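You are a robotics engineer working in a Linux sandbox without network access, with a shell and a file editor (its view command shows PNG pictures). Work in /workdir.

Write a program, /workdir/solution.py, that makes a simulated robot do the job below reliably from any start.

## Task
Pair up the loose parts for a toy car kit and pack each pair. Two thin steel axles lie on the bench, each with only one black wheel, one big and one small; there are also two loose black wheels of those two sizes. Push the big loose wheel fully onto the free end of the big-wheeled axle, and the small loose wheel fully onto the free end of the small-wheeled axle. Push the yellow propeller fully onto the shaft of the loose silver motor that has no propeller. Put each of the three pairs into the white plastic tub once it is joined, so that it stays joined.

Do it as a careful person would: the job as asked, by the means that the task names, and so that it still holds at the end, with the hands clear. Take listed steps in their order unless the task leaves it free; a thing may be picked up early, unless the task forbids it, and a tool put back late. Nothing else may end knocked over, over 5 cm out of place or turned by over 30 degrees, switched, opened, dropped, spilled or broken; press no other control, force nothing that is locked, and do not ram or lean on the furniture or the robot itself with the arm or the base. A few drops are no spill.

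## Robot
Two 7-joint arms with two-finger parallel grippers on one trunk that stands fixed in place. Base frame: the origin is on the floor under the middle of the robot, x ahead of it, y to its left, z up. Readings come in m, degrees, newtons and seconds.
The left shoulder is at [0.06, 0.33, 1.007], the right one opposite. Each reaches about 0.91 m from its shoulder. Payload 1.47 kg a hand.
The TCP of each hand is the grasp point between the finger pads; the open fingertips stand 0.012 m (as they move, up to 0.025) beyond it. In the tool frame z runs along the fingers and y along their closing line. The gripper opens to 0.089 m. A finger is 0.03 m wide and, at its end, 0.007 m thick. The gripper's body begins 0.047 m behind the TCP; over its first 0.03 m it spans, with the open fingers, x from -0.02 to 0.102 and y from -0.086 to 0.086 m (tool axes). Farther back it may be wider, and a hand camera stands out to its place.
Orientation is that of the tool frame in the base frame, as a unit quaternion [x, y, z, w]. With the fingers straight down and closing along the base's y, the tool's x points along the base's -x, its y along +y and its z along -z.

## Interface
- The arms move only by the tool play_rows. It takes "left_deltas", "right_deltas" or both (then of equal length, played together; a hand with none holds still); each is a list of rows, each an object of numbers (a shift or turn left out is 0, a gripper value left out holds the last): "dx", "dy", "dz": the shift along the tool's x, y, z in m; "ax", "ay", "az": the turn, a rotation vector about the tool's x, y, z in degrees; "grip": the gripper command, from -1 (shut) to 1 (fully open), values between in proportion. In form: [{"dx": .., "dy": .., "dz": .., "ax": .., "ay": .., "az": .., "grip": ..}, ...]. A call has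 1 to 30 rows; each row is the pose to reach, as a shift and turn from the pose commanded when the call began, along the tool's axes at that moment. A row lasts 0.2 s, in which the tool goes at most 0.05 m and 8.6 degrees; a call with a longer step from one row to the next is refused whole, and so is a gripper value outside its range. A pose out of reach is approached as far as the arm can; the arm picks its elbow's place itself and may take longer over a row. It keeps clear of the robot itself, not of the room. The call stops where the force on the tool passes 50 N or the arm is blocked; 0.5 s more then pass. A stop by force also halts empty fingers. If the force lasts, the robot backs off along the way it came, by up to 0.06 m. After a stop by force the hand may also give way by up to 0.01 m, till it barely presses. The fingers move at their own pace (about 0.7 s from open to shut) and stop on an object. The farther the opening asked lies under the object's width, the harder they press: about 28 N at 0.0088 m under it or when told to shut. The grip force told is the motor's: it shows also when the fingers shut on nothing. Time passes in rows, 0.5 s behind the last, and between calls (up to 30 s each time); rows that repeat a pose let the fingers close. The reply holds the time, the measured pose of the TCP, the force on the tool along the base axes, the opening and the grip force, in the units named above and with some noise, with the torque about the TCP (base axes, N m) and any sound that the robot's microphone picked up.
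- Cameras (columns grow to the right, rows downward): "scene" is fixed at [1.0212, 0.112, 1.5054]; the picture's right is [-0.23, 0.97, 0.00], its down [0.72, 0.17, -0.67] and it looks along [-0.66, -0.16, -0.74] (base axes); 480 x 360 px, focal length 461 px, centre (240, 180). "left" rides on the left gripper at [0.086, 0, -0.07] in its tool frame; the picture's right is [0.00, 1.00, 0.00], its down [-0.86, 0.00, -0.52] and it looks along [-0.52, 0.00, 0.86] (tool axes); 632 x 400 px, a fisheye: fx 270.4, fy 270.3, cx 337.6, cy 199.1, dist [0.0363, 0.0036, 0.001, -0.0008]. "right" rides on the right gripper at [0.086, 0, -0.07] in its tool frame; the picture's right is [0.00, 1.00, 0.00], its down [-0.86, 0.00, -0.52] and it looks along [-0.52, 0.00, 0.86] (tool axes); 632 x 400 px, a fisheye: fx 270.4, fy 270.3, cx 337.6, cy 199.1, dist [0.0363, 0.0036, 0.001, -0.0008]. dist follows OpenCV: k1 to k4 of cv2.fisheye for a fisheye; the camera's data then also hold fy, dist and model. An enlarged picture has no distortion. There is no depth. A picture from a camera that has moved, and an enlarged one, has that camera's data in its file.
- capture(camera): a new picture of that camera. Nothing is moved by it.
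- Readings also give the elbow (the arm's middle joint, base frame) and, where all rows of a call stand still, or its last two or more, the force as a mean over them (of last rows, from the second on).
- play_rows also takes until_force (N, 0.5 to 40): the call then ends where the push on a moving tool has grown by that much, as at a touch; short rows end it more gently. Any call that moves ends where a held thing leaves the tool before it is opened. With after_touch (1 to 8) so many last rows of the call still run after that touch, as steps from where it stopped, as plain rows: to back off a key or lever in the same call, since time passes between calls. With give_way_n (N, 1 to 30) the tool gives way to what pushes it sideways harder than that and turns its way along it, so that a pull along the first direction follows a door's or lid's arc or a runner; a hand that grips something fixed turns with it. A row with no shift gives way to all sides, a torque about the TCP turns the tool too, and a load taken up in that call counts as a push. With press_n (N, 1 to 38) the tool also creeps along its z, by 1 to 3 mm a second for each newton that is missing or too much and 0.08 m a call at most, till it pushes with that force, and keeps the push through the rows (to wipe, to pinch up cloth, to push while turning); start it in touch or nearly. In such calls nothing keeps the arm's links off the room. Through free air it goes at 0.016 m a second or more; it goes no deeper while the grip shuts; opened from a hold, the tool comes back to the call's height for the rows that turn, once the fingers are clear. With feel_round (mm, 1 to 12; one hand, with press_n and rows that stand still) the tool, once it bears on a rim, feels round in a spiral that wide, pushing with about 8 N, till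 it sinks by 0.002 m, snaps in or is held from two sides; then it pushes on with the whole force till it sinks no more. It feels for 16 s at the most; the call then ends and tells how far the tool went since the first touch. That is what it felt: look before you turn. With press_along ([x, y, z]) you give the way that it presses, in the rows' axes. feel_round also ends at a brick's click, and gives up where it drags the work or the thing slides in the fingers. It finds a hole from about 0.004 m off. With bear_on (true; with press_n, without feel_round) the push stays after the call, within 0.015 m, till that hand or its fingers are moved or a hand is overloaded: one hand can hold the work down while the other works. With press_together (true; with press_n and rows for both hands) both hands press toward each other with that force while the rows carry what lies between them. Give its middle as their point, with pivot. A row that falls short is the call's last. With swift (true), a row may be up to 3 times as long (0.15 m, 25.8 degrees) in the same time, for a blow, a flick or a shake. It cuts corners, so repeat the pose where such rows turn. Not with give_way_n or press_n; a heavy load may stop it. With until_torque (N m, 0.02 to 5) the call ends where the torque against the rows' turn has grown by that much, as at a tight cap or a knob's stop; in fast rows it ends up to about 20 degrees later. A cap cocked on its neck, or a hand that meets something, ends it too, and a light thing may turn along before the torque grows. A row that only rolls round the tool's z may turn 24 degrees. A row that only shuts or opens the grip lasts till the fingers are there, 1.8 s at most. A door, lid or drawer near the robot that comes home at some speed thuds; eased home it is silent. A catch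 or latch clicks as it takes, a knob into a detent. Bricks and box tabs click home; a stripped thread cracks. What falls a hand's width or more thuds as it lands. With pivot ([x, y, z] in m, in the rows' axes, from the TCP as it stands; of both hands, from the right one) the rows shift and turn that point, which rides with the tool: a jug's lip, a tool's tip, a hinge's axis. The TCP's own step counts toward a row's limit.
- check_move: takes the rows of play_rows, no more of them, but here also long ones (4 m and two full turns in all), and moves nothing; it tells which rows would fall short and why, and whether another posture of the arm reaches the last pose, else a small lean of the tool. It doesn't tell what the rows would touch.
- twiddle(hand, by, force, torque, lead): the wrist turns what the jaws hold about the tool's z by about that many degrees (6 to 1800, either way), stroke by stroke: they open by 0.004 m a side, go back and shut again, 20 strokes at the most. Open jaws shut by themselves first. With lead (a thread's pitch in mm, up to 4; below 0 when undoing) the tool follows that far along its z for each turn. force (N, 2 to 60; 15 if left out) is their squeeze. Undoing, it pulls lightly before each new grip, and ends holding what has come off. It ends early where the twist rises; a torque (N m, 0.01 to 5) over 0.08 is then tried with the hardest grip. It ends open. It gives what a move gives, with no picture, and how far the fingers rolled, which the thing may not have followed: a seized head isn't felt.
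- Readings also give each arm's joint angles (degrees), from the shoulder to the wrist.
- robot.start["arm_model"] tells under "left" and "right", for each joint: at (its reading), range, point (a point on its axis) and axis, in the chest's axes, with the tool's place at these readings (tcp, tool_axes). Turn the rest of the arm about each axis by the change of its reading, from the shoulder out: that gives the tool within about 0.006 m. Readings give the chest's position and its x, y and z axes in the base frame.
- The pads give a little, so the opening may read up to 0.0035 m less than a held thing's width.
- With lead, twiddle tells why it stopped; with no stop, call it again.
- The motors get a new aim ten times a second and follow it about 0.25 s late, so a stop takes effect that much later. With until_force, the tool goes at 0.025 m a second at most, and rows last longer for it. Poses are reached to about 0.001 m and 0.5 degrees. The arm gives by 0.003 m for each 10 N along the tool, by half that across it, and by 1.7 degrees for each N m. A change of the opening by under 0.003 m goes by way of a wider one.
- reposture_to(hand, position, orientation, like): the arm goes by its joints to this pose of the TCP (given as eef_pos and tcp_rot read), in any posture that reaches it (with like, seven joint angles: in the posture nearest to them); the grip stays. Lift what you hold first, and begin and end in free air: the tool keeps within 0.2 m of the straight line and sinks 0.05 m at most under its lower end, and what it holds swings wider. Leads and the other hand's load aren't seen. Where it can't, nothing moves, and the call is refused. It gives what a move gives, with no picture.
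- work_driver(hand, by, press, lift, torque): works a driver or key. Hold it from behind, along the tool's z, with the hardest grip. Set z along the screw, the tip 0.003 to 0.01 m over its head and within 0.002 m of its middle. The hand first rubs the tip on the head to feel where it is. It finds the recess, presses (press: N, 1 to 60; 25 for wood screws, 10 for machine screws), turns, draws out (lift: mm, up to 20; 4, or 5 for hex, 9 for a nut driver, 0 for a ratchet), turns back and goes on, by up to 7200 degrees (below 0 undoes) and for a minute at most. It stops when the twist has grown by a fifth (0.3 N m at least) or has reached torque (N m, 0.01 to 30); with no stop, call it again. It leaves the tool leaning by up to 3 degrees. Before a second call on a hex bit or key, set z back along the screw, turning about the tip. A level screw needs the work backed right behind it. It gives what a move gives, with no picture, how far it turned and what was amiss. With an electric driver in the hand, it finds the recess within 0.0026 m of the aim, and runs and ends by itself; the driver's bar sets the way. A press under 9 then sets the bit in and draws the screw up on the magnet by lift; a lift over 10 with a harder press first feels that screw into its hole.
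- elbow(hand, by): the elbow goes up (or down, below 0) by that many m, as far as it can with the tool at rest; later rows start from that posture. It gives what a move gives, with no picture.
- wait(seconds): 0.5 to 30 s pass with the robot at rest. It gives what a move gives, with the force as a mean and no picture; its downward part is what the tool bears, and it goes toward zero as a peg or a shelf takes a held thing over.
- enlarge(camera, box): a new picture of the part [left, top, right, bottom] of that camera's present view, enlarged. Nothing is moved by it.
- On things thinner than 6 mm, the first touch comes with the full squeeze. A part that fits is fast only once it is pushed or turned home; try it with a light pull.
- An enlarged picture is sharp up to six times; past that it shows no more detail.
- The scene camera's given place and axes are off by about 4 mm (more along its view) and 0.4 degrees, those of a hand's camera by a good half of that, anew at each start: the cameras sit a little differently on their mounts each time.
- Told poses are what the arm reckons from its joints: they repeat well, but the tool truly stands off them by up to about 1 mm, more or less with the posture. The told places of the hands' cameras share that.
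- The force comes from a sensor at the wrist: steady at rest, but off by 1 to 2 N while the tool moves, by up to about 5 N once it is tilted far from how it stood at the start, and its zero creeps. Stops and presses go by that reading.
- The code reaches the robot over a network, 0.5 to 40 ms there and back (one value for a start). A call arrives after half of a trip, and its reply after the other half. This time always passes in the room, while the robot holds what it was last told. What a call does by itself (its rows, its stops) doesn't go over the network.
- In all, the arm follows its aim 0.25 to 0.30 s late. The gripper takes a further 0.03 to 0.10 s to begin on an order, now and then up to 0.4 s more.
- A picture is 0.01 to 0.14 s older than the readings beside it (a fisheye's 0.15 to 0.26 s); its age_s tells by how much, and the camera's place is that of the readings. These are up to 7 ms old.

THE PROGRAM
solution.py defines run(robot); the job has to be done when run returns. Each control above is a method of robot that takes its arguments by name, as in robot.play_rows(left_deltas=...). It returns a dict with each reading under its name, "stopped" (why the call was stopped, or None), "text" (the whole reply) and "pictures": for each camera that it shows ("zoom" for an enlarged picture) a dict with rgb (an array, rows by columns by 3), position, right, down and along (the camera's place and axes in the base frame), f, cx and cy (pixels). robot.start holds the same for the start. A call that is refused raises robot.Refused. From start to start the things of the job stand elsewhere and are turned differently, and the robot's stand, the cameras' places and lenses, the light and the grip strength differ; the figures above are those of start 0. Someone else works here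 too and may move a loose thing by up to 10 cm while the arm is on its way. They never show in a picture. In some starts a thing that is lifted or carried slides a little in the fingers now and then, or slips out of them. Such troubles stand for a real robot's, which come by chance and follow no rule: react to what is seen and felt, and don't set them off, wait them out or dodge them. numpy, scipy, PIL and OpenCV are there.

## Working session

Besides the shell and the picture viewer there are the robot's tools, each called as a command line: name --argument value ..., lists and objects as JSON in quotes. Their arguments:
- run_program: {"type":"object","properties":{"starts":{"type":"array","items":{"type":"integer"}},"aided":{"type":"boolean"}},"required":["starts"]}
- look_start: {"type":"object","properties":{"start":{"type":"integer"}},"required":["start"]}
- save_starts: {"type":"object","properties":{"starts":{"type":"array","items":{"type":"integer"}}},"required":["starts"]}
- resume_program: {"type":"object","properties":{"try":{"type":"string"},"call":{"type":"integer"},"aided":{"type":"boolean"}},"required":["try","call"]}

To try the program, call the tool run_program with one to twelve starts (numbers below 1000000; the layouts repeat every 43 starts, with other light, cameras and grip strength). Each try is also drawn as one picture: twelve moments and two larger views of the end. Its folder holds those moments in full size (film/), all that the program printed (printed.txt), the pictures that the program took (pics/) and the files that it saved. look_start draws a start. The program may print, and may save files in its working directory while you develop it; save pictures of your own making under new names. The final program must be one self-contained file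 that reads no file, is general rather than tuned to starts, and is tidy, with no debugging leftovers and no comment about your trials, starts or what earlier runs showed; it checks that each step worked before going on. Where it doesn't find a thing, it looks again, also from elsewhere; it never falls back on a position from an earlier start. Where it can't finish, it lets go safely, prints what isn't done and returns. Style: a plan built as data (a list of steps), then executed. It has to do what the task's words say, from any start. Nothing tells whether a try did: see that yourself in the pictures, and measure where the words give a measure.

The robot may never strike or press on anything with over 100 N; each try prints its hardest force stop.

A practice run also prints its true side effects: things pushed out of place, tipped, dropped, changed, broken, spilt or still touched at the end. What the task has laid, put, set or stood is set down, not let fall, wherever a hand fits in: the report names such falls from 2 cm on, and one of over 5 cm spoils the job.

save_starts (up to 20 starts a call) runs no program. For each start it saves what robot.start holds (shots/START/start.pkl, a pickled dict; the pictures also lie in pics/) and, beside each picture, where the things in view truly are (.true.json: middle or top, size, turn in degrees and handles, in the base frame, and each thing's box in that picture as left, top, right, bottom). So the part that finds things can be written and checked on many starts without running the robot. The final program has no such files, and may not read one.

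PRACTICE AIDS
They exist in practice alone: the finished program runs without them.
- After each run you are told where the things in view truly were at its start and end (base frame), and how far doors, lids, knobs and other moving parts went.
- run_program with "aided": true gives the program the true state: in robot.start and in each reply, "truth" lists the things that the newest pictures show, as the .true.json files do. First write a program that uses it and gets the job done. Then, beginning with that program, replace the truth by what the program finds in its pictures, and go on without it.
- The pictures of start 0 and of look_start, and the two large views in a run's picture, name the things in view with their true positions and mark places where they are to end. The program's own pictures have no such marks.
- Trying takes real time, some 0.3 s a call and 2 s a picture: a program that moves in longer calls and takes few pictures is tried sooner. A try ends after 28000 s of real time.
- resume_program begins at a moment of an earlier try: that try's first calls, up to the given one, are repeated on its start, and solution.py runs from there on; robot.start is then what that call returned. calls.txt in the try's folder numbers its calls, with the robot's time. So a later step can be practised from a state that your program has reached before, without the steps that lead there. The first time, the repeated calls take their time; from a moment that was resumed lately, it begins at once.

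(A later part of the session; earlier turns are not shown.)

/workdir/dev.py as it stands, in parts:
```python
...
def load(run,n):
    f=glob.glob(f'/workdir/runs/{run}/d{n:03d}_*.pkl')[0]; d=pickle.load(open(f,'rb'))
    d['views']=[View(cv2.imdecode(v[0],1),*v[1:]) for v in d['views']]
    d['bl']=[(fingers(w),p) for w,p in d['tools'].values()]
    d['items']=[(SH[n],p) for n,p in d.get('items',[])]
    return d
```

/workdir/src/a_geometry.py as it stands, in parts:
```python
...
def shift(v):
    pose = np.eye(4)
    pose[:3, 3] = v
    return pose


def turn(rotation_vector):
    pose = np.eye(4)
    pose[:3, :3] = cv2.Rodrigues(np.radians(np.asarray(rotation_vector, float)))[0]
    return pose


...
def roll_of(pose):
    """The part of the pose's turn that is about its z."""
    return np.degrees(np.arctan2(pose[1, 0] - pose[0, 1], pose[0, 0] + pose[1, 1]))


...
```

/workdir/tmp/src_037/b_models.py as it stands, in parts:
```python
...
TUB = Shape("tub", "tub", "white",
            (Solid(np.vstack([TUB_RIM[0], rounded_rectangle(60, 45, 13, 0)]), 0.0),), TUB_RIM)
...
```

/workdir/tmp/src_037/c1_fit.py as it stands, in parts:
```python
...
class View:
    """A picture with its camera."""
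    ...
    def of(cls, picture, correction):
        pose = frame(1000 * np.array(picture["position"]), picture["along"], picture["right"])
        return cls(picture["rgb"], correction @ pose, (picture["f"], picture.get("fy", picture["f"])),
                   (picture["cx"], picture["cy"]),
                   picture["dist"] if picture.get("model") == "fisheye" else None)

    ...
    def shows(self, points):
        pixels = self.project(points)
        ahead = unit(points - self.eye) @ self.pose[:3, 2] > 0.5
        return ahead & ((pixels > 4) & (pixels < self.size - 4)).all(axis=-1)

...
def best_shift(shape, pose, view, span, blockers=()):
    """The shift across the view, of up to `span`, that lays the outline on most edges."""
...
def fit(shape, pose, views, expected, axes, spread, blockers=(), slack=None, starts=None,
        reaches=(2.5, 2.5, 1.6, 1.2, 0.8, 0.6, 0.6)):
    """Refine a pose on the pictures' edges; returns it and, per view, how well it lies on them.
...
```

run_program --starts '[1002,1005,1007,1009,1010,1012,1014,1017,1019,1024,1038,1042]'

```text
start 1002: the program ran to its end; ended at 483 s after 325 calls; force stops 0; side effects: none; picture: runs/037_start1002/film.png
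truly, at the start (base frame, m): big wheel set middle [0.548, 0.1, 0.798], turned -90.0 degrees; tub for flat batteries middle [0.471, -0.186, 0.815], turned 6.0 degrees; small wheel set middle [0.597, -0.1, 0.794], turned -90.0 degrees; can motor middle [0.587, 0.22, 0.794], turned -90.0 degrees; small pull-off wheel middle [0.49, 0.2, 0.785], turned -90.0 degrees; big pull-off wheel middle [0.49, -0.02, 0.785], turned -90.0 degrees
truly, at the end (base frame, m): big wheel set middle [0.477, -0.199, 0.8], turned 92.0 degrees; tub for flat batteries middle [0.471, -0.188, 0.815], turned 6.0 degrees; small wheel set middle [0.473, -0.217, 0.796], turned 96.0 degrees; can motor middle [0.477, -0.185, 0.807], turned 36.0 degrees; small pull-off wheel middle [0.438, -0.22, 0.796], turned -84.0 degrees; yellow propeller middle [0.482, -0.207, 0.82], turned 83.0 degrees; big pull-off wheel middle [0.512, -0.198, 0.8], turned -88.0 degrees; kitchen scale tare button middle [0.729, -0.29, 0.799], slid to -0.0 (shut 0.0, open 0.002); battery clip middle [0.753, 0.399, 0.806], turned -139.0 degrees; front car wheels middle [0.754, 0.387, 0.794], turned to -0.1 degrees (shut 0.0, open 360.0); fan car middle [0.774, 0.367, 0.82], turned -139.0 degrees; rear car wheels middle [0.784, 0.36, 0.798], turned to -0.1 degrees (shut 0.0, open 360.0); pink car propeller middle [0.81, 0.341, 0.831], turned to -0.0 degrees (shut 0.0, open 360.0)
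truly, parts that move: red switch rocker turns from -12 (shut) to 12 (open) degrees: -12 at the start, -12 to -12 on the way, -12 at the end; front car wheels turns from 0 (shut) to 360 (open) degrees: -0.1 at the start, -0.1 to -0.1 on the way, -0.1 at the end; rear car wheels turns from 0 (shut) to 360 (open) degrees: -0.1 at the start, -0.1 to -0.1 on the way, -0.1 at the end; pink car propeller turns from 0 (shut) to 360 (open) degrees: -0 at the start, -0 to -0 on the way, -0 at the end; battery test key slides from 0 (shut) to 3 (open) mm: -0 at the start, -0 to -0 on the way, -0 at the end; tester needle turns from 0 (shut) to 80 (open) degrees: 0 at the start, 0 to 0 on the way, 0 at the end; kitchen scale tare button slides from 0 (shut) to 2 (open) mm: -0 at the start, -0 to -0 on the way, -0 at the end; wired switch rocker turns from -12 (shut) to 12 (open) degrees: -12 at the start, -12 to -12 on the way, -12 at the end
join and pack the motor with propeller: stopped in row 17 (left hand): the held thing left the tool; the commanded pose is now the measured one
join and pack the motor with propeller: the motor is no longer where it was
All three pairs are joined and lie in the tub.

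start 1005: the program ran to its end; ended at 377 s after 244 calls; force stops 0; side effects: none; picture: runs/037_start1005/film.png
truly, at the start (base frame, m): big wheel set middle [0.598, 0.15, 0.798], turned -90.0 degrees; tub for flat batteries middle [0.615, -0.246, 0.815], turned 138.0 degrees; small wheel set middle [0.648, -0.05, 0.794], turned -90.0 degrees; can motor middle [0.637, 0.27, 0.794], turned -90.0 degrees; big pull-off wheel middle [0.54, 0.03, 0.785], turned -90.0 degrees; small pull-off wheel middle [0.54, 0.25, 0.785], turned -90.0 degrees
truly, at the end (base frame, m): big wheel set middle [0.624, -0.23, 0.8], turned 48.0 degrees; tub for flat batteries middle [0.614, -0.248, 0.815], turned 139.0 degrees; small wheel set middle [0.59, -0.26, 0.796], turned 42.0 degrees; can motor middle [0.604, -0.246, 0.803], turned -69.0 degrees; yellow propeller middle [0.585, -0.26, 0.816], turned -50.0 degrees; small pull-off wheel middle [0.567, -0.234, 0.796], turned 42.0 degrees; big pull-off wheel middle [0.598, -0.207, 0.8], turned 48.0 degrees
truly, parts that move: front car wheels turns from 0 (shut) to 360 (open) degrees: -0.1 at the start, -0.1 to -0.1 on the way, -0.1 at the end; rear car wheels turns from 0 (shut) to 360 (open) degrees: -0.1 at the start, -0.1 to -0.1 on the way, -0.1 at the end; pink car propeller turns from 0 (shut) to 360 (open) degrees: -0 at the start, -0 to -0 on the way, -0 at the end; battery test key slides from 0 (shut) to 3 (open) mm: -0 at the start, -0 to -0 on the way, -0 at the end; tester needle turns from 0 (shut) to 80 (open) degrees: 0 at the start, 0 to 0 on the way, 0 at the end; red switch rocker turns from -12 (shut) to 12 (open) degrees: -12 at the start, -12 to -12 on the way, -12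 at the end; kitchen scale tare button slides from 0 (shut) to 2 (open) mm: -0 at the start, -0 to -0 on the way, -0 at the end; wired switch rocker turns from -12 (shut) to 12 (open) degrees: -12 at the start, -12 to -12 on the way, -12 at the end
All three pairs are joined and lie in the tub.

start 1007: the program ran to its end; ended at 384 s after 247 calls; force stops 0; side effects: none; picture: runs/037_start1007/film.png
truly, at the start (base frame, m): big wheel set middle [0.648, 0.1, 0.798], turned -90.0 degrees; tub for flat batteries middle [0.696, -0.215, 0.815], turned -110.0 degrees; small wheel set middle [0.697, -0.1, 0.794], turned -90.0 degrees; can motor middle [0.687, 0.22, 0.794], turned -90.0 degrees; small pull-off wheel middle [0.59, 0.2, 0.785], turned -90.0 degrees; big pull-off wheel middle [0.59, -0.02, 0.785], turned -90.0 degrees
truly, at the end (base frame, m): big wheel set middle [0.684, -0.21, 0.8], turned -18.0 degrees; tub for flat batteries middle [0.696, -0.215, 0.815], turned -110.0 degrees; small wheel set middle [0.717, -0.217, 0.796], turned -20.0 degrees; can motor middle [0.704, -0.21, 0.812], turned -113.0 degrees; yellow propeller middle [0.681, -0.198, 0.819], turned -123.0 degrees; big pull-off wheel middle [0.695, -0.177, 0.8], turned -18.0 degrees; small pull-off wheel middle [0.729, -0.184, 0.796], turned -20.0 degrees
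truly, parts that move: front car wheels turns from 0 (shut) to 360 (open) degrees: -0.1 at the start, -0.1 to -0.1 on the way, -0.1 at the end; rear car wheels turns from 0 (shut) to 360 (open) degrees: -0.1 at the start, -0.1 to -0.1 on the way, -0.1 at the end; pink car propeller turns from 0 (shut) to 360 (open) degrees: -0 at the start, -0 to -0 on the way, -0 at the end; battery test key slides from 0 (shut) to 3 (open) mm: -0 at the start, -0 to -0 on the way, -0 at the end; red switch rocker turns from -12 (shut) to 12 (open) degrees: -12 at the start, -12 to -12 on the way, -12 at the end; kitchen scale tare button slides from 0 (shut) to 2 (open) mm: -0 at the start, -0 to -0 on the way, -0 at the end; wired switch rocker turns from -12 (shut) to 12 (open) degrees: -12 at the start, -12 to -12 on the way, -12 at the end
All three pairs are joined and lie in the tub.

start 1009: the program ran to its end; ended at 367 s after 243 calls; force stops 0; side effects: none; picture: runs/037_start1009/film.png
truly, at the start (base frame, m): big wheel set middle [0.598, 0.1, 0.798], turned -90.0 degrees; tub for flat batteries middle [0.686, -0.239, 0.815], turned -96.0 degrees; small wheel set middle [0.648, -0.1, 0.794], turned -90.0 degrees; can motor middle [0.637, 0.22, 0.794], turned -90.0 degrees; big pull-off wheel middle [0.54, -0.02, 0.785], turned -90.0 degrees; small pull-off wheel middle [0.54, 0.2, 0.785], turned -90.0 degrees
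truly, at the end (base frame, m): big wheel set middle [0.673, -0.239, 0.8], turned 1.0 degrees; tub for flat batteries middle [0.686, -0.238, 0.815], turned -96.0 degrees; small wheel set middle [0.71, -0.235, 0.796], turned -6.0 degrees; can motor middle [0.69, -0.234, 0.812], turned -98.0 degrees; yellow propeller middle [0.665, -0.226, 0.811], turned -94.0 degrees; big pull-off wheel middle [0.673, -0.205, 0.8], turned 0.0 degrees; small pull-off wheel middle [0.713, -0.2, 0.796], turned -6.0 degrees; kitchen scale tare button middle [0.779, -0.29, 0.799], slid to -0.0 (shut 0.0, open 0.002); battery clip middle [0.803, 0.399, 0.806], turned -139.0 degrees
truly, parts that move: front car wheels turns from 0 (shut) to 360 (open) degrees: -0.1 at the start, -0.1 to -0.1 on the way, -0.1 at the end; rear car wheels turns from 0 (shut) to 360 (open) degrees: -0.1 at the start, -0.1 to -0.1 on the way, -0.1 at the end; pink car propeller turns from 0 (shut) to 360 (open) degrees: -0 at the start, -0 to -0 on the way, -0 at the end; battery test key slides from 0 (shut) to 3 (open) mm: -0 at the start, -0 to -0 on the way, -0 at the end; red switch rocker turns from -12 (shut) to 12 (open) degrees: -12 at the start, -12 to -12 on the way, -12 at the end; tester needle turns from 0 (shut) to 80 (open) degrees: 0 at the start, 0 to 0 on the way, 0 at the end; kitchen scale tare button slides from 0 (shut) to 2 (open) mm: -0 at the start, -0 to -0 on the way, -0 at the end; wired switch rocker turns from -12 (shut) to 12 (open) degrees: -12 at the start, -12 to -12 on the way, -12 at the end
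All three pairs are joined and lie in the tub.

start 1010: the program ran to its end; ended at 422 s after 281 calls; force stops 0; side effects: none; picture: runs/037_start1010/film.png
truly, at the start (base frame, m): big wheel set middle [0.598, 0.1, 0.798], turned -90.0 degrees; tub for flat batteries middle [0.597, -0.253, 0.815], turned -164.0 degrees; small wheel set middle [0.647, -0.1, 0.794], turned -90.0 degrees; can motor middle [0.637, 0.22, 0.794], turned -90.0 degrees; small pull-off wheel middle [0.54, 0.2, 0.785], turned -90.0 degrees; big pull-off wheel middle [0.54, -0.02, 0.785], turned -90.0 degrees
truly, at the end (base frame, m): big wheel set middle [0.606, -0.258, 0.8], turned -69.0 degrees; tub for flat batteries middle [0.597, -0.253, 0.815], turned -164.0 degrees; small wheel set middle [0.6, -0.282, 0.796], turned 106.0 degrees; can motor middle [0.606, -0.238, 0.806], turned 41.0 degrees; small pull-off wheel middle [0.567, -0.291, 0.796], turned -74.0 degrees; yellow propeller middle [0.604, -0.261, 0.818], turned 33.0 degrees; big pull-off wheel middle [0.638, -0.245, 0.8], turned -69.0 degrees; kitchen scale tare button middle [0.779, -0.29, 0.799], slid to -0.0 (shut 0.0, open 0.002); battery clip middle [0.803, 0.399, 0.806], turned -139.0 degrees
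truly, parts that move: front car wheels turns from 0 (shut) to 360 (open) degrees: -0.1 at the start, -0.1 to -0.1 on the way, -0.1 at the end; rear car wheels turns from 0 (shut) to 360 (open) degrees: -0.1 at the start, -0.1 to -0.1 on the way, -0.1 at the end; pink car propeller turns from 0 (shut) to 360 (open) degrees: -0 at the start, -0 to -0 on the way, -0 at the end; red switch rocker turns from -12 (shut) to 12 (open) degrees: -12 at the start, -12 to -12 on the way, -12 at the end; battery test key slides from 0 (shut) to 3 (open) mm: -0 at the start, -0 to -0 on the way, -0 at the end; tester needle turns from 0 (shut) to 80 (open) degrees: 0 at the start, 0 to 0 on the way, 0 at the end; kitchen scale tare button slides from 0 (shut) to 2 (open) mm: -0 at the start, -0 to -0 on the way, -0 at the end; wired switch rocker turns from -12 (shut) to 12 (open) degrees: -12 at the start, -12 to -12 on the way, -12 at the end
join and pack the motor with propeller: stopped in row 9 (left hand): the held thing left the tool; the commanded pose is now the measured one
All three pairs are joined and lie in the tub.

start 1012: the program ran to its end; ended at 472 s after 303 calls; force stops 0; side effects: none; picture: runs/037_start1012/film.png
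truly, at the start (base frame, m): big wheel set middle [0.598, 0.1, 0.798], turned -90.0 degrees; tub for flat batteries middle [0.664, -0.275, 0.815], turned 151.0 degrees; small wheel set middle [0.647, -0.1, 0.794], turned -90.0 degrees; can motor middle [0.637, 0.22, 0.794], turned -90.0 degrees; small pull-off wheel middle [0.54, 0.2, 0.785], turned -90.0 degrees; big pull-off wheel middle [0.54, -0.02, 0.785], turned -90.0 degrees
truly, at the end (base frame, m): big wheel set middle [0.671, -0.255, 0.8], turned 61.0 degrees; tub for flat batteries middle [0.664, -0.275, 0.815], turned 151.0 degrees; small wheel set middle [0.653, -0.284, 0.796], turned 63.0 degrees; can motor middle [0.658, -0.279, 0.811], turned -29.0 degrees; yellow propeller middle [0.641, -0.299, 0.811], turned -29.0 degrees; small pull-off wheel middle [0.623, -0.268, 0.796], turned 63.0 degrees; big pull-off wheel middle [0.641, -0.238, 0.8], turned 61.0 degrees; kitchen scale tare button middle [0.779, -0.29, 0.799], slid to -0.0 (shut 0.0, open 0.002); battery clip middle [0.803, 0.399, 0.806], turned -139.0 degrees
truly, parts that move: red switch rocker turns from -12 (shut) to 12 (open) degrees: -12 at the start, -12 to -12 on the way, -12 at the end; front car wheels turns from 0 (shut) to 360 (open) degrees: -0.1 at the start, -0.1 to -0.1 on the way, -0.1 at the end; rear car wheels turns from 0 (shut) to 360 (open) degrees: -0.1 at the start, -0.1 to -0.1 on the way, -0.1 at the end; pink car propeller turns from 0 (shut) to 360 (open) degrees: -0 at the start, -0 to -0 on the way, -0 at the end; battery test key slides from 0 (shut) to 3 (open) mm: -0 at the start, -0 to -0 on the way, -0 at the end; tester needle turns from 0 (shut) to 80 (open) degrees: 0 at the start, 0 to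 0 on the way, 0 at the end; kitchen scale tare button slides from 0 (shut) to 2 (open) mm: -0 at the start, -0 to -0 on the way, -0 at the end; wired switch rocker turns from -12 (shut) to 12 (open) degrees: -12 at the start, -12 to -12 on the way, -12 at the end
join and pack the motor with propeller: the motor is no longer where it was
All three pairs are joined and lie in the tub.

start 1014: the program ran to its end; ended at 499 s after 333 calls; force stops 0; side effects: none; picture: runs/037_start1014/film.png
truly, at the start (base frame, m): big wheel set middle [0.598, 0.1, 0.798], turned -90.0 degrees; tub for flat batteries middle [0.567, -0.215, 0.815], turned 20.0 degrees; small wheel set middle [0.647, -0.1, 0.794], turned -90.0 degrees; can motor middle [0.637, 0.22, 0.794], turned -90.0 degrees; small pull-off wheel middle [0.54, 0.2, 0.785], turned -90.0 degrees; big pull-off wheel middle [0.54, -0.02, 0.785], turned -90.0 degrees
truly, at the end (base frame, m): big wheel set middle [0.565, -0.215, 0.8], turned -76.0 degrees; tub for flat batteries middle [0.563, -0.234, 0.815], turned 13.0 degrees; small wheel set middle [0.584, -0.254, 0.796], turned -83.0 degrees; can motor middle [0.577, -0.238, 0.805], turned -77.0 degrees; yellow propeller middle [0.585, -0.262, 0.812], turned 174.0 degrees; small pull-off wheel middle [0.618, -0.25, 0.796], turned -83.0 degrees; big pull-off wheel middle [0.599, -0.206, 0.8], turned -76.0 degrees; kitchen scale tare button middle [0.779, -0.29, 0.799], slid to -0.0 (shut 0.0, open 0.002); battery clip middle [0.803, 0.399, 0.806], turned -139.0 degrees
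truly, parts that move: front car wheels turns from 0 (shut) to 360 (open) degrees: -0.1 at the start, -0.1 to -0.1 on the way, -0.1 at the end; rear car wheels turns from 0 (shut) to 360 (open) degrees: -0.1 at the start, -0.1 to -0.1 on the way, -0.1 at the end; pink car propeller turns from 0 (shut) to 360 (open) degrees: -0 at the start, -0 to -0 on the way, -0 at the end; battery test key slides from 0 (shut) to 3 (open) mm: -0 at the start, -0 to -0 on the way, -0 at the end; red switch rocker turns from -12 (shut) to 12 (open) degrees: -12 at the start, -12 to -12 on the way, -12 at the end; tester needle turns from 0 (shut) to 80 (open) degrees: 0 at the start, 0 to 0 on the way, 0 at the end; kitchen scale tare button slides from 0 (shut) to 2 (open) mm: -0 at the start, -0 to -0 on the way, -0 at the end; wired switch rocker turns from -12 (shut) to 12 (open) degrees: -12 at the start, -12 to -12 on the way, -12 at the end
join and pack the motor with propeller: stopped in row 8 (left hand): the held thing left the tool; the commanded pose is now the measured one
The motor with propeller slipped out of the fingers over the tub.
join and pack the motor with propeller: the motor with propeller does not show in the tub
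All three pairs are joined and lie in the tub.

start 1017: the program ran to its end; ended at 428 s after 281 calls; force stops 0; side effects: none; picture: runs/037_start1017/film.png
truly, at the start (base frame, m): big wheel set middle [0.548, 0.1, 0.798], turned -90.0 degrees; tub for flat batteries middle [0.498, -0.277, 0.815], turned -85.0 degrees; small wheel set middle [0.597, -0.1, 0.794], turned -90.0 degrees; can motor middle [0.587, 0.22, 0.794], turned -90.0 degrees; big pull-off wheel middle [0.49, -0.02, 0.785], turned -90.0 degrees; small pull-off wheel middle [0.49, 0.2, 0.785], turned -90.0 degrees; yellow propeller middle [0.632, 0.005, 0.785], turned -90.0 degrees
truly, at the end (base frame, m): big wheel set middle [0.515, -0.273, 0.8], turned 5.0 degrees; tub for flat batteries middle [0.498, -0.277, 0.815], turned -85.0 degrees; small wheel set middle [0.478, -0.276, 0.796], turned 179.0 degrees; can motor middle [0.501, -0.272, 0.815], turned -78.0 degrees; yellow propeller middle [0.475, -0.273, 0.812], turned -73.0 degrees; small pull-off wheel middle [0.478, -0.242, 0.796], turned 179.0 degrees; big pull-off wheel middle [0.512, -0.238, 0.8], turned 5.0 degrees; kitchen scale tare button middle [0.729, -0.29, 0.799], slid to -0.0 (shut 0.0, open 0.002); front car wheels middle [0.754, 0.387, 0.794], turned to -0.1 degrees (shut 0.0, open 360.0); fan car middle [0.774, 0.367, 0.82], turned -139.0 degrees; rear car wheels middle [0.784, 0.36, 0.798], turned to -0.1 degrees (shut 0.0, open 360.0); pink car propeller middle [0.81, 0.341, 0.831], turned to -0.0 degrees (shut 0.0, open 360.0)
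truly, parts that move: pink car propeller turns from 0 (shut) to 360 (open) degrees: -0 at the start, -0 to -0 on the way, -0 at the end; front car wheels turns from 0 (shut) to 360 (open) degrees: -0.1 at the start, -0.1 to -0.1 on the way, -0.1 at the end; rear car wheels turns from 0 (shut) to 360 (open) degrees: -0.1 at the start, -0.1 to -0.1 on the way, -0.1 at the end; red switch rocker turns from -12 (shut) to 12 (open) degrees: -12 at the start, -12 to -12 on the way, -12 at the end; battery test key slides from 0 (shut) to 3 (open) mm: -0 at the start, -0 to -0 on the way, -0 at the end; tester needle turns from 0 (shut) to 80 (open) degrees: 0 at the start, 0 to 0 on the way, 0 at the end; kitchen scale tare button slides from 0 (shut) to 2 (open) mm: -0 at the start, -0 to -0 on the way, -0 at the end; wired switch rocker turns from -12 (shut) to 12 (open) degrees: -12 at the start, -12 to -12 on the way, -12 at the end
join and pack the motor with propeller: stopped in row 17 (left hand): the held thing left the tool; the commanded pose is now the measured one
All three pairs are joined and lie in the tub.

start 1019: the program ran to its end; ended at 452 s after 296 calls; force stops 0; side effects: none; picture: runs/037_start1019/film.png
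truly, at the start (base frame, m): big wheel set middle [0.548, 0.1, 0.798], turned -90.0 degrees; tub for flat batteries middle [0.481, -0.245, 0.815], turned -156.0 degrees; small wheel set middle [0.597, -0.1, 0.794], turned -90.0 degrees; can motor middle [0.587, 0.22, 0.794], turned -90.0 degrees; small pull-off wheel middle [0.49, 0.2, 0.785], turned -90.0 degrees; big pull-off wheel middle [0.49, -0.02, 0.785], turned -90.0 degrees
truly, at the end (base frame, m): big wheel set middle [0.48, -0.225, 0.8], turned -66.0 degrees; tub for flat batteries middle [0.481, -0.245, 0.815], turned -156.0 degrees; small wheel set middle [0.496, -0.256, 0.796], turned -69.0 degrees; can motor middle [0.49, -0.236, 0.815], turned 27.0 degrees; yellow propeller middle [0.498, -0.261, 0.812], turned 27.0 degrees; small pull-off wheel middle [0.528, -0.243, 0.796], turned -69.0 degrees; big pull-off wheel middle [0.512, -0.211, 0.8], turned -66.0 degrees; kitchen scale tare button middle [0.729, -0.29, 0.799], slid to -0.0 (shut 0.0, open 0.002); battery clip middle [0.753, 0.399, 0.806], turned -139.0 degrees; front car wheels middle [0.754, 0.387, 0.794], turned to -0.1 degrees (shut 0.0, open 360.0); fan car middle [0.774, 0.367, 0.82], turned -139.0 degrees; rear car wheels middle [0.784, 0.36, 0.798], turned to -0.1 degrees (shut 0.0, open 360.0); pink car propeller middle [0.81, 0.341, 0.831], turned to -0.0 degrees (shut 0.0, open 360.0)
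truly, parts that move: red switch rocker turns from -12 (shut) to 12 (open) degrees: -12 at the start, -12 to -12 on the way, -12 at the end; front car wheels turns from 0 (shut) to 360 (open) degrees: -0.1 at the start, -0.1 to -0.1 on the way, -0.1 at the end; pink car propeller turns from 0 (shut) to 360 (open) degrees: -0 at the start, -0 to -0 on the way, -0 at the end; rear car wheels turns from 0 (shut) to 360 (open) degrees: -0.1 at the start, -0.1 to -0.1 on the way, -0.1 at the end; battery test key slides from 0 (shut) to 3 (open) mm: -0 at the start, -0 to -0 on the way, -0 at the end; tester needle turns from 0 (shut) to 80 (open) degrees: 0 at the start, 0 to 0 on the way, 0 at the end; kitchen scale tare button slides from 0 (shut) to 2 (open) mm: -0 at the start, -0 to -0 on the way, -0 at the end; wired switch rocker turns from -12 (shut) to 12 (open) degrees: -12 at the start, -12 to -12 on the way, -12 at the end
join and pack the motor with propeller: stopped in row 3 (right hand): the held thing left the tool; the commanded pose is now the measured one
All three pairs are joined and lie in the tub.

start 1024: the program ran to its end; ended at 374 s after 242 calls; force stops 0; side effects: none; picture: runs/037_start1024/film.png
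truly, at the start (base frame, m): big wheel set middle [0.548, 0.1, 0.798], turned -90.0 degrees; tub for flat batteries middle [0.582, -0.264, 0.815], turned 163.0 degrees; small wheel set middle [0.598, -0.1, 0.794], turned -90.0 degrees; can motor middle [0.587, 0.22, 0.794], turned -90.0 degrees; big pull-off wheel middle [0.49, -0.02, 0.785], turned -90.0 degrees; small pull-off wheel middle [0.49, 0.2, 0.785], turned -90.0 degrees; yellow propeller middle [0.632, 0.005, 0.785], turned -90.0 degrees
truly, at the end (base frame, m): big wheel set middle [0.583, -0.247, 0.8], turned 73.0 degrees; tub for flat batteries middle [0.582, -0.264, 0.815], turned 163.0 degrees; small wheel set middle [0.565, -0.285, 0.796], turned 78.0 degrees; can motor middle [0.573, -0.271, 0.808], turned -21.0 degrees; yellow propeller middle [0.559, -0.293, 0.813], turned -13.0 degrees; small pull-off wheel middle [0.531, -0.277, 0.796], turned -101.0 degrees; big pull-off wheel middle [0.55, -0.237, 0.8], turned 73.0 degrees; kitchen scale tare button middle [0.729, -0.29, 0.799], slid to -0.0 (shut 0.0, open 0.002); front car wheels middle [0.754, 0.387, 0.794], turned to -0.1 degrees (shut 0.0, open 360.0); fan car middle [0.774, 0.367, 0.82], turned -139.0 degrees; rear car wheels middle [0.784, 0.361, 0.798], turned to -0.1 degrees (shut 0.0, open 360.0); pink car propeller middle [0.81, 0.341, 0.831], turned to -0.0 degrees (shut 0.0, open 360.0)
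truly, parts that move: front car wheels turns from 0 (shut) to 360 (open) degrees: -0.1 at the start, -0.1 to -0.1 on the way, -0.1 at the end; pink car propeller turns from 0 (shut) to 360 (open) degrees: -0 at the start, -0 to -0 on the way, -0 at the end; rear car wheels turns from 0 (shut) to 360 (open) degrees: -0.1 at the start, -0.1 to -0.1 on the way, -0.1 at the end; red switch rocker turns from -12 (shut) to 12 (open) degrees: -12 at the start, -12 to -12 on the way, -12 at the end; battery test key slides from 0 (shut) to 3 (open) mm: -0 at the start, -0 to -0 on the way, -0 at the end; tester needle turns from 0 (shut) to 80 (open) degrees: 0 at the start, 0 to 0 on the way, 0 at the end; kitchen scale tare button slides from 0 (shut) to 2 (open) mm: -0 at the start, -0 to -0 on the way, -0 at the end; wired switch rocker turns from -12 (shut) to 12 (open) degrees: -12 at the start, -12 to -12 on the way, -12 at the end
All three pairs are joined and lie in the tub.

start 1038: the program ran to its end; ended at 455 s after 297 calls; force stops 0; side effects: none; picture: runs/037_start1038/film.png
truly, at the start (base frame, m): big wheel set middle [0.548, 0.1, 0.798], turned -90.0 degrees; tub for flat batteries middle [0.605, -0.296, 0.815], turned 111.0 degrees; small wheel set middle [0.598, -0.1, 0.794], turned -90.0 degrees; can motor middle [0.587, 0.22, 0.794], turned -90.0 degrees; small pull-off wheel middle [0.49, 0.2, 0.785], turned -90.0 degrees; big pull-off wheel middle [0.49, -0.02, 0.785], turned -90.0 degrees; yellow propeller middle [0.632, 0.005, 0.785], turned -90.0 degrees
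truly, at the end (base frame, m): big wheel set middle [0.626, -0.283, 0.8], turned 21.0 degrees; tub for flat batteries middle [0.605, -0.297, 0.815], turned 111.0 degrees; small wheel set middle [0.594, -0.293, 0.796], turned 22.0 degrees; can motor middle [0.601, -0.293, 0.811], turned 134.0 degrees; yellow propeller middle [0.575, -0.297, 0.811], turned -70.0 degrees; small pull-off wheel middle [0.581, -0.261, 0.796], turned 22.0 degrees; big pull-off wheel middle [0.613, -0.25, 0.8], turned 21.0 degrees; kitchen scale tare button middle [0.729, -0.29, 0.799], slid to -0.0 (shut 0.0, open 0.002); battery clip middle [0.753, 0.399, 0.806], turned -139.0 degrees; front car wheels middle [0.754, 0.387, 0.794], turned to -0.1 degrees (shut 0.0, open 360.0); fan car middle [0.774, 0.367, 0.82], turned -139.0 degrees; rear car wheels middle [0.784, 0.361, 0.798], turned to -0.1 degrees (shut 0.0, open 360.0); pink car propeller middle [0.81, 0.341, 0.831], turned to -0.0 degrees (shut 0.0, open 360.0)
truly, parts that move: red switch rocker turns from -12 (shut) to 12 (open) degrees: -12 at the start, -12 to -12 on the way, -12 at the end; battery test key slides from 0 (shut) to 3 (open) mm: -0 at the start, -0 to -0 on the way, -0 at the end; pink car propeller turns from 0 (shut) to 360 (open) degrees: -0 at the start, -0 to -0 on the way, -0 at the end; front car wheels turns from 0 (shut) to 360 (open) degrees: -0.1 at the start, -0.1 to -0.1 on the way, -0.1 at the end; rear car wheels turns from 0 (shut) to 360 (open) degrees: -0.1 at the start, -0.1 to -0.1 on the way, -0.1 at the end; tester needle turns from 0 (shut) to 80 (open) degrees: 0 at the start, 0 to 0 on the way, 0 at the end; kitchen scale tare button slides from 0 (shut) to 2 (open) mm: -0 at the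 start, -0 to -0 on the way, -0 at the end; wired switch rocker turns from -12 (shut) to 12 (open) degrees: -12 at the start, -12 to -12 on the way, -12 at the end
join and pack the motor with propeller: the motor is no longer where it was
All three pairs are joined and lie in the tub.

start 1042: the program ran to its end; ended at 491 s after 322 calls; force stops 0; side effects: none; picture: runs/037_start1042/film.png
truly, at the start (base frame, m): big wheel set middle [0.548, 0.05, 0.798], turned -90.0 degrees; tub for flat batteries middle [0.611, -0.305, 0.815], turned 99.0 degrees; small wheel set middle [0.597, -0.15, 0.794], turned -90.0 degrees; can motor middle [0.587, 0.17, 0.794], turned -90.0 degrees; small pull-off wheel middle [0.49, 0.15, 0.785], turned -90.0 degrees; big pull-off wheel middle [0.49, -0.07, 0.785], turned -90.0 degrees; yellow propeller middle [0.632, -0.045, 0.785], turned -90.0 degrees; kitchen scale tare button middle [0.729, -0.34, 0.799], slid to -0.0 (shut 0.0, open 0.002)
truly, at the end (base frame, m): big wheel set middle [0.635, -0.298, 0.8], turned 9.0 degrees; tub for flat batteries middle [0.611, -0.307, 0.815], turned 99.0 degrees; small wheel set middle [0.585, -0.304, 0.796], turned 5.0 degrees; can motor middle [0.601, -0.303, 0.805], turned -94.0 degrees; yellow propeller middle [0.578, -0.3, 0.817], turned -77.0 degrees; small pull-off wheel middle [0.582, -0.27, 0.796], turned -175.0 degrees; big pull-off wheel middle [0.629, -0.264, 0.8], turned 9.0 degrees; kitchen scale tare button middle [0.729, -0.34, 0.799], slid to -0.0 (shut 0.0, open 0.002); battery clip middle [0.753, 0.349, 0.806], turned -139.0 degrees; front car wheels middle [0.754, 0.337, 0.794], turned to -0.1 degrees (shut 0.0, open 360.0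); fan car middle [0.774, 0.317, 0.82], turned -139.0 degrees; wired rocker switch middle [0.777, 0.418, 0.787], turned -151.0 degrees; rear car wheels middle [0.784, 0.31, 0.798], turned to -0.1 degrees (shut 0.0, open 360.0)
truly, parts that move: kitchen scale tare button slides from 0 (shut) to 2 (open) mm: -0 at the start, -0 to -0 on the way, -0 at the end; red switch rocker turns from -12 (shut) to 12 (open) degrees: -12 at the start, -12 to -12 on the way, -12 at the end; pink car propeller turns from 0 (shut) to 360 (open) degrees: -0 at the start, -0 to -0 on the way, -0 at the end; front car wheels turns from 0 (shut) to 360 (open) degrees: -0.1 at the start, -0.1 to -0.1 on the way, -0.1 at the end; rear car wheels turns from 0 (shut) to 360 (open) degrees: -0.1 at the start, -0.1 to -0.1 on the way, -0.1 at the end; battery test key slides from 0 (shut) to 3 (open) mm: -0 at the start, -0 to -0 on the way, -0 at the end; tester needle turns from 0 (shut) to 80 (open) degrees: 0 at the start, 0 to 0 on the way, 0 at the end; wired switch rocker turns from -12 (shut) to 12 (open) degrees: -12 at the start, -12 to -12 on the way, -12 at the end
join and pack the motor with propeller: stopped in row 5 (right hand): the held thing left the tool; the commanded pose is now the measured one
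The motor with propeller slipped out of the fingers over the tub.
join and pack the motor with propeller: the motor with propeller does not show in the tub
All three pairs are joined and lie in the tub.
```

```bash
cd /workdir && ls runs/037_start1014 runs/037_start1014/film; ls runs/037_start1014/pics | wc -l; cat > tmp/v.py <<'EOF'
import numpy as np
# start: tub(x,y,yaw), bigset, bigwheel, smallset, smallwheel, motor, prop
D={1002:((471,-188,6),(477,-199,800),(512,-198,800),(473,-217,796),(438,-220,796),(477,-185,807),(482,-207,820)),
1005:((614,-248,139),(624,-230,800),(598,-207,800),(590,-260,796),(567,-234,796),(604,-246,803),(585,-260,816)),
1007:((696,-215,-110),(684,-210,800),(695,-177,800),(717,-217,796),(729,-184,796),(704,-210,812),(681,-198,819)),
1009:((686,-238,-96),(673,-239,800),(673,-205,800),(710,-235,796),(713,-200,796),(690,-234,812),(665,-226,811)),
1010:((597,-253,-164),(606,-258,800),(638,-245,800),(600,-282,796),(567,-291,796),(606,-238,806),(604,-261,818)),
1012:((664,-275,151),(671,-255,800),(641,-238,800),(653,-284,796),(623,-268,796),(658,-279,811),(641,-299,811)),
1014:((563,-234,13),(565,-215,800),(599,-206,800),(584,-254,796),(618,-250,796),(577,-238,805),(585,-262,812)),
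1017:((498,-277,-85),(515,-273,800),(512,-238,800),(478,-276,796),(478,-242,796),(501,-272,815),(475,-273,812)),
1019:((481,-245,-156),(480,-225,800),(512,-211,800),(496,-256,796),(528,-243,796),(490,-236,815),(498,-261,812)),
1024:((582,-264,163),(583,-247,800),(550,-237,800),(565,-285,796),(531,-277,796),(573,-271,808),(559,-293,813)),
1038:((605,-297,111),(626,-283,800),(613,-250,800),(594,-293,796),(581,-261,796),(601,-293,811),(575,-297,811)),
1042:((611,-307,99),(635,-298,800),(629,-264,800),(585,-304,796),(582,-270,796),(601,-303,805),(578,-300,817))}
for k,(t,*p) in D.items():
    p=np.array(p,float); a=np.radians(t[2]); R=np.array([[np.cos(a),np.sin(a)],[-np.sin(a),np.cos(a)]])
    l=np.abs((p[:,:2]-t[:2])@R.T).max(0)
    print(k,np.linalg.norm(p[::2]-p[1::2],axis=1).round(1),'farthest in tub',l.round(),'top z',p[:,2].max())
EOF
python - < tmp/v.py; tail -45 runs/037_start1014/calls.txt | cut -c1-220
```

```text
runs/037_start1014:
calls.txt
film
film.png
pics
printed.txt
solution.py

runs/037_start1014/film:
00_0s.png
01_27s.png
02_51s.png
03_74s.png
04_101s.png
05_127s.png
06_174s.png
07_217s.png
08_271s.png
09_339s.png
10_424s.png
11_499s.png
154
1002 [35.  35.1 26. ] farthest in tub [40. 29.] top z 820.0
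1005 [34.7 34.7 26.9] farthest in tub [45. 28.] top z 816.0
1007 [34.8 35.1 26.9] farthest in tub [40. 20.] top z 819.0
1009 [34.  35.1 26.3] farthest in tub [41. 24.] top z 812.0
1010 [34.5 34.2 26. ] farthest in tub [42. 29.] top z 818.0
1012 [34.5 34.  26.2] farthest in tub [39. 32.] top z 811.0
1014 [35.2 34.2 26.2] farthest in tub [50. 32.] top z 812.0
1017 [35.1 34.  26.2] farthest in tub [38. 23.] top z 815.0
1019 [34.9 34.5 26.4] farthest in tub [44. 22.] top z 815.0
1024 [34.5 34.9 26.6] farthest in tub [45. 34.] top z 813.0
1038 [35.5 34.5 26.3] farthest in tub [42. 28.] top z 811.0
1042 [34.5 34.1 26.1] farthest in tub [41. 31.] top z 817.0
289 424.5 s play_rows
290 424.5 s enlarge
291 426.6 s play_rows
292 427.8 s play_rows
293 427.8 s enlarge
294 432.6 s play_rows
295 433.6 s play_rows
296 435.2 s play_rows
297 436.3 s play_rows
298 437.9 s play_rows
299 439.7 s play_rows
300 441.5 s play_rows
301 444.7 s play_rows
302 445.7 s play_rows
303 447.3 s play_rows
304 448.2 s play_rows
305 451.8 s reposture_to
306 453.4 s play_rows
307 456.7 s reposture_to
308 457.5 s play_rows
309 457.5 s enlarge
310 459.5 s play_rows
311 460.6 s play_rows
312 460.6 s enlarge
313 465.5 s play_rows
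314 466.5 s play_rows
315 467.4 s play_rows
316 468.6 s play_rows
317 470.8 s play_rows
318 474.4 s play_rows
319 475.4 s play_rows
320 475.4 s enlarge
321 475.5 s enlarge
322 478.8 s play_rows
323 479.8 s play_rows
324 483.6 s play_rows
325 486.8 s play_rows
326 487.7 s play_rows
327 490.3 s play_rows
328 493.1 s reposture_to
329 494.2 s play_rows
330 494.2 s enlarge
331 494.3 s enlarge
332 498.7 s reposture_to
333 499.5 s play_rows
```

View /workdir/runs/037_start1014/film.png

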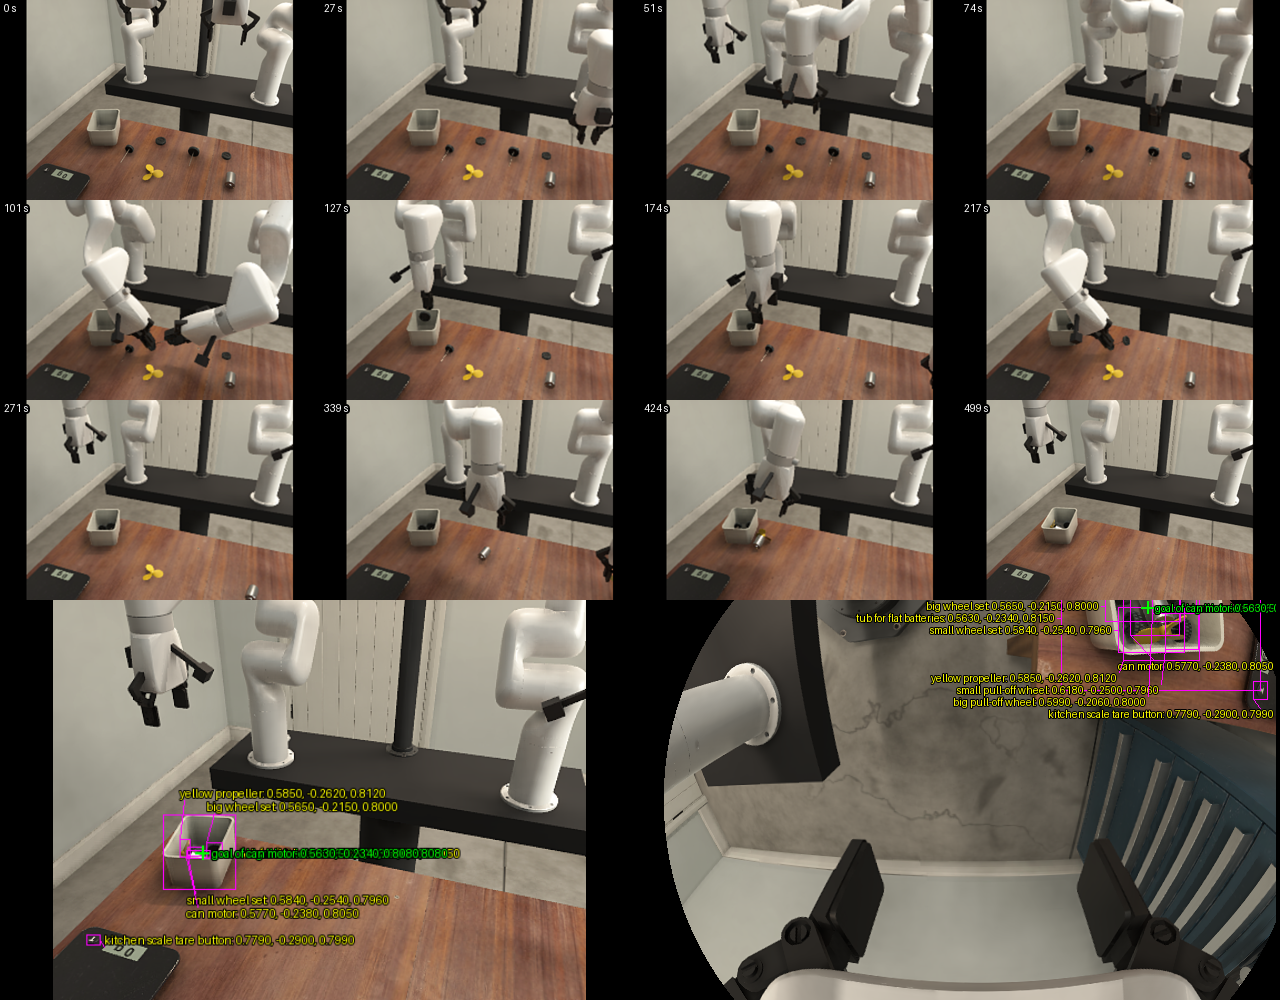

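```bash
cd /workdir && ls runs/037_start1014/pics/*.png | tail -22 | xargs -n1 basename | tr '\n' ' '; cat > tmp/t.py <<'EOF'
import cv2,glob,numpy as np
fs=sorted(glob.glob('runs/037_start1014/pics/*.png'))[-8:]
ims=[]
for f in fs:
    im=cv2.resize(cv2.imread(f),(380,380)); cv2.putText(im,f.split('/')[-1],(5,20),0,0.6,(0,255,0),2); ims.append(im)
cv2.imwrite('tmp/m.png',np.vstack([np.hstack(ims[:4]),np.hstack(ims[4:])]))
EOF
python - < tmp/t.py
```

```text
269_zoom.png 280_zoom.png 281_zoom.png 292_zoom.png 302_zoom.png 303_right.png 304_zoom.png 305_zoom.png 309_zoom.png 310_zoom.png 318_left.png 323_right.png 324_zoom.png 325_zoom.png 331_zoom.png 334_zoom.png 351_zoom.png 354_zoom.png 363_zoom.png 364_zoom.png 373_zoom.png 374_zoom.png 
```

View /workdir/tmp/m.png

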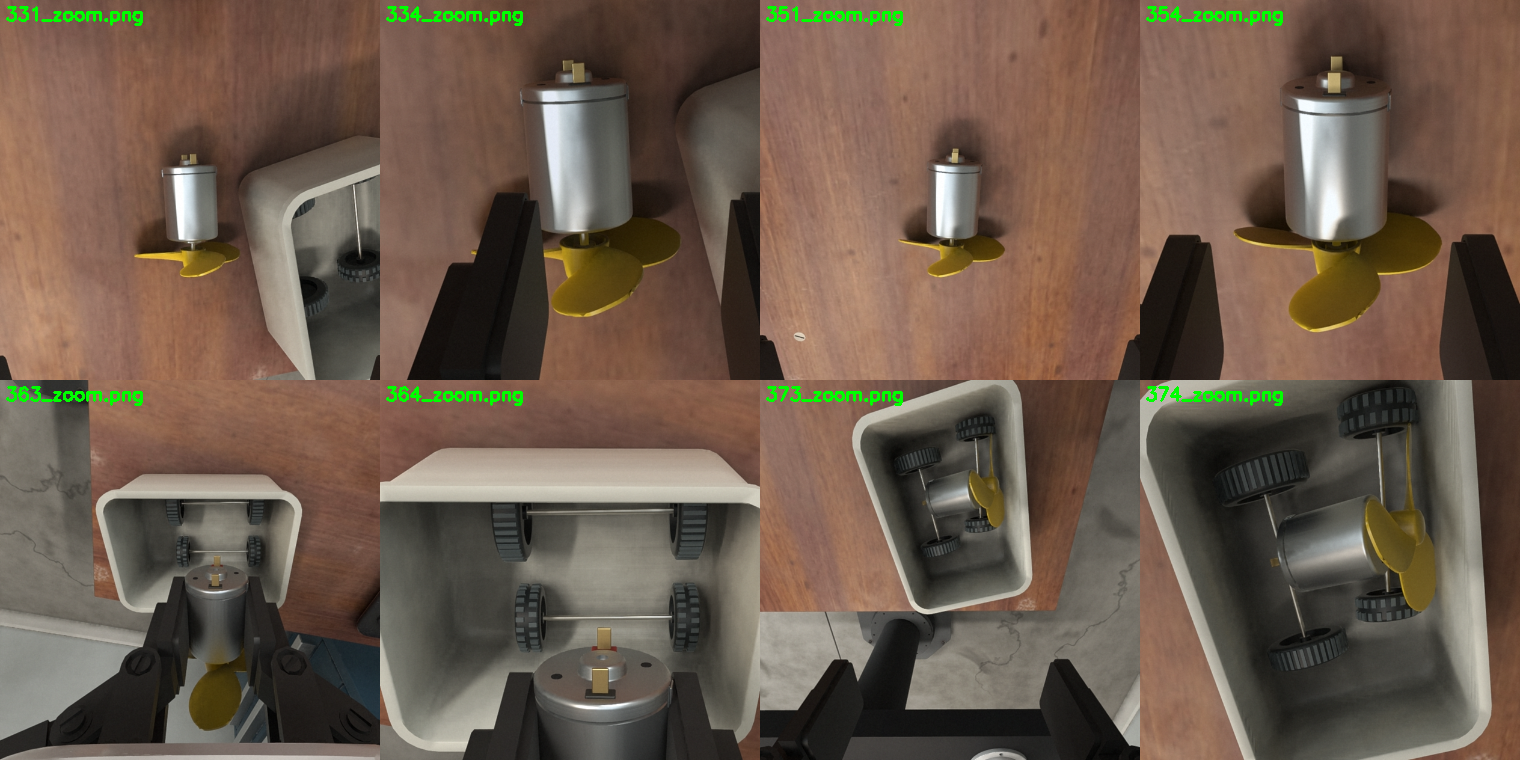

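```bash
cd /workdir && cat runs/037_start1014/pics/331_zoom.json | head -c 600; echo; cat > tmp/t.py <<'EOF'
exec(open('dev.py').read())
import json
for n in (280,292,302,304,309,324,331,363,373):
    f=f'runs/037_start1014/pics/{n}_zoom'
    j=json.load(open(f+'.json')); j['rgb']=cv2.imread(f+'.png')[...,::-1]
    v=View.of(j,np.eye(4)); out=[]
    for x,y,a in ((567,-215,20),(563,-234,13),(565,-225,16)):
        g=shift((x,y,780))@turn(a*Z)
        s=shift(best_shift(TUB,g,v,6))@g
        out.append(fit(TUB,s,[v],g,np.eye(4),(5,5,.3,.1,.1,5)))
    p,s=max(out,key=lambda r:r[1][0]); print(n,p[:3,3],round(roll_of(p),1),s)
EOF
python - < tmp/t.py
```

```text
{"position": [0.6655, -0.0891, 1.0168], "right": [-0.0272, -0.965, 0.2609], "down": [-0.902, 0.1362, 0.4097], "along": [-0.4308, -0.2242, -0.8741], "f": 716.5, "cx": 321.2, "cy": 468.0, "age_s": 0.18}
280 [ 567. -215.  780.] 20.0 [0.]
292 [ 569.1  -220.31  779.86] 10.2 [0.24]
302 [ 566.17 -230.48  780.51] 13.6 [0.84]
304 [ 566.21 -230.43  780.51] 13.6 [0.84]
309 [ 558.59 -230.51  780.8 ] 13.6 [0.86]
324 [ 559.17 -230.97  780.57] 13.6 [0.93]
331 [ 565.75 -231.31  779.82] 13.5 [0.71]
363 [ 561.04 -227.74  780.61] 13.5 [0.72]
373 [ 566.33 -232.27  780.44] 13.3 [0.85]
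```

```bash
cd /workdir && cat > tmp/t.py <<'EOF'
exec(open('dev.py').read())
import json
for f in sorted(glob.glob('runs/037_start1014/pics/*_zoom.json')):
    n=int(f.split('/')[-1][:3])
    if n>303: break
    j=json.load(open(f)); j['rgb']=cv2.imread(f[:-5]+'.png')[...,::-1]
    v=View.of(j,np.eye(4)); out=[]
    if not v.shows(np.array([[567,-215,850.]]))[0]: continue
    for x,y,a in ((567,-215,20),(563,-234,13),(565,-225,16)):
        g=shift((x,y,780))@turn(a*Z)
        s=shift(best_shift(TUB,g,v,6))@g
        out.append(fit(TUB,s,[v],g,np.eye(4),(5,5,.3,.1,.1,5)))
    p,s=max(out,key=lambda r:r[1][0]); print(n,p[:3,3],round(roll_of(p),1),s)
EOF
python - < tmp/t.py; sed -n 252,275p runs/037_start1014/calls.txt
```

```text
37 [ 564.22 -214.63  780.42] 20.4 [0.96]
40 [ 563.69 -214.62  780.68] 20.3 [0.9]
83 [ 569.61 -223.02  780.18] 19.7 [0.28]
86 [ 567.31 -222.3   780.36] 20.3 [0.34]
98 [ 567.21 -219.2   780.07] 25.8 [0.3]
108 [ 568.89 -218.09  780.77] 20.3 [0.8]
119 [ 571.1  -213.71  780.49] 20.4 [0.84]
120 [ 566.22 -215.36  780.37] 20.2 [0.43]
158 [ 574.66 -205.68  779.03] -6.7 [0.25]
161 [ 572.68 -216.77  779.4 ] 22.2 [0.22]
170 [ 566.94 -218.81  780.01] 28.3 [0.25]
179 [ 568.7  -217.32  780.11] 20.2 [0.48]
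180 [ 565.32 -219.05  780.55] 20.2 [0.39]
190 [ 570.93 -213.87  780.41] 20.3 [0.82]
191 [ 565.71 -215.77  780.4 ] 20.2 [0.43]
226 [ 564.38 -214.75  780.6 ] 20.2 [0.91]
302 [ 566.17 -230.48  780.51] 13.6 [0.84]
252 379.5 s play_rows
253 379.5 s enlarge
254 381.4 s play_rows
255 382.4 s play_rows
256 384.6 s reposture_to
257 385.6 s play_rows
258 388.0 s play_rows
259 390.7 s play_rows
260 391.7 s play_rows
261 393.7 s reposture_to
262 395.1 s play_rows
263 395.1 s enlarge
264 395.2 s capture
265 396.3 s enlarge
266 396.4 s enlarge
267 400.6 s reposture_to
268 401.4 s play_rows
269 401.4 s enlarge
270 401.5 s enlarge
271 402.8 s play_rows
272 404.6 s reposture_to
273 405.4 s play_rows
274 406.2 s play_rows
275 407.0 s play_rows
```

```bash
cd /workdir && cp solution.py tmp/solution_037.py && cat > solution.py <<'EOF'
def run(robot):
    s=robot.start
    print(s['stopped'], s['right_eef_pos'], s['right_tcp_rot'], s['right_width'], s['right_force'], s.get('heard'))
    r=robot.enlarge(camera='scene', box=[40,110,260,300])
    r=robot.capture(camera='scene')
    for t in r.get('truth',[]):
        if any(k in t['name'] for k in ('tub','motor','yellow')): print(t)
EOF
```

```text
(no output)
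```

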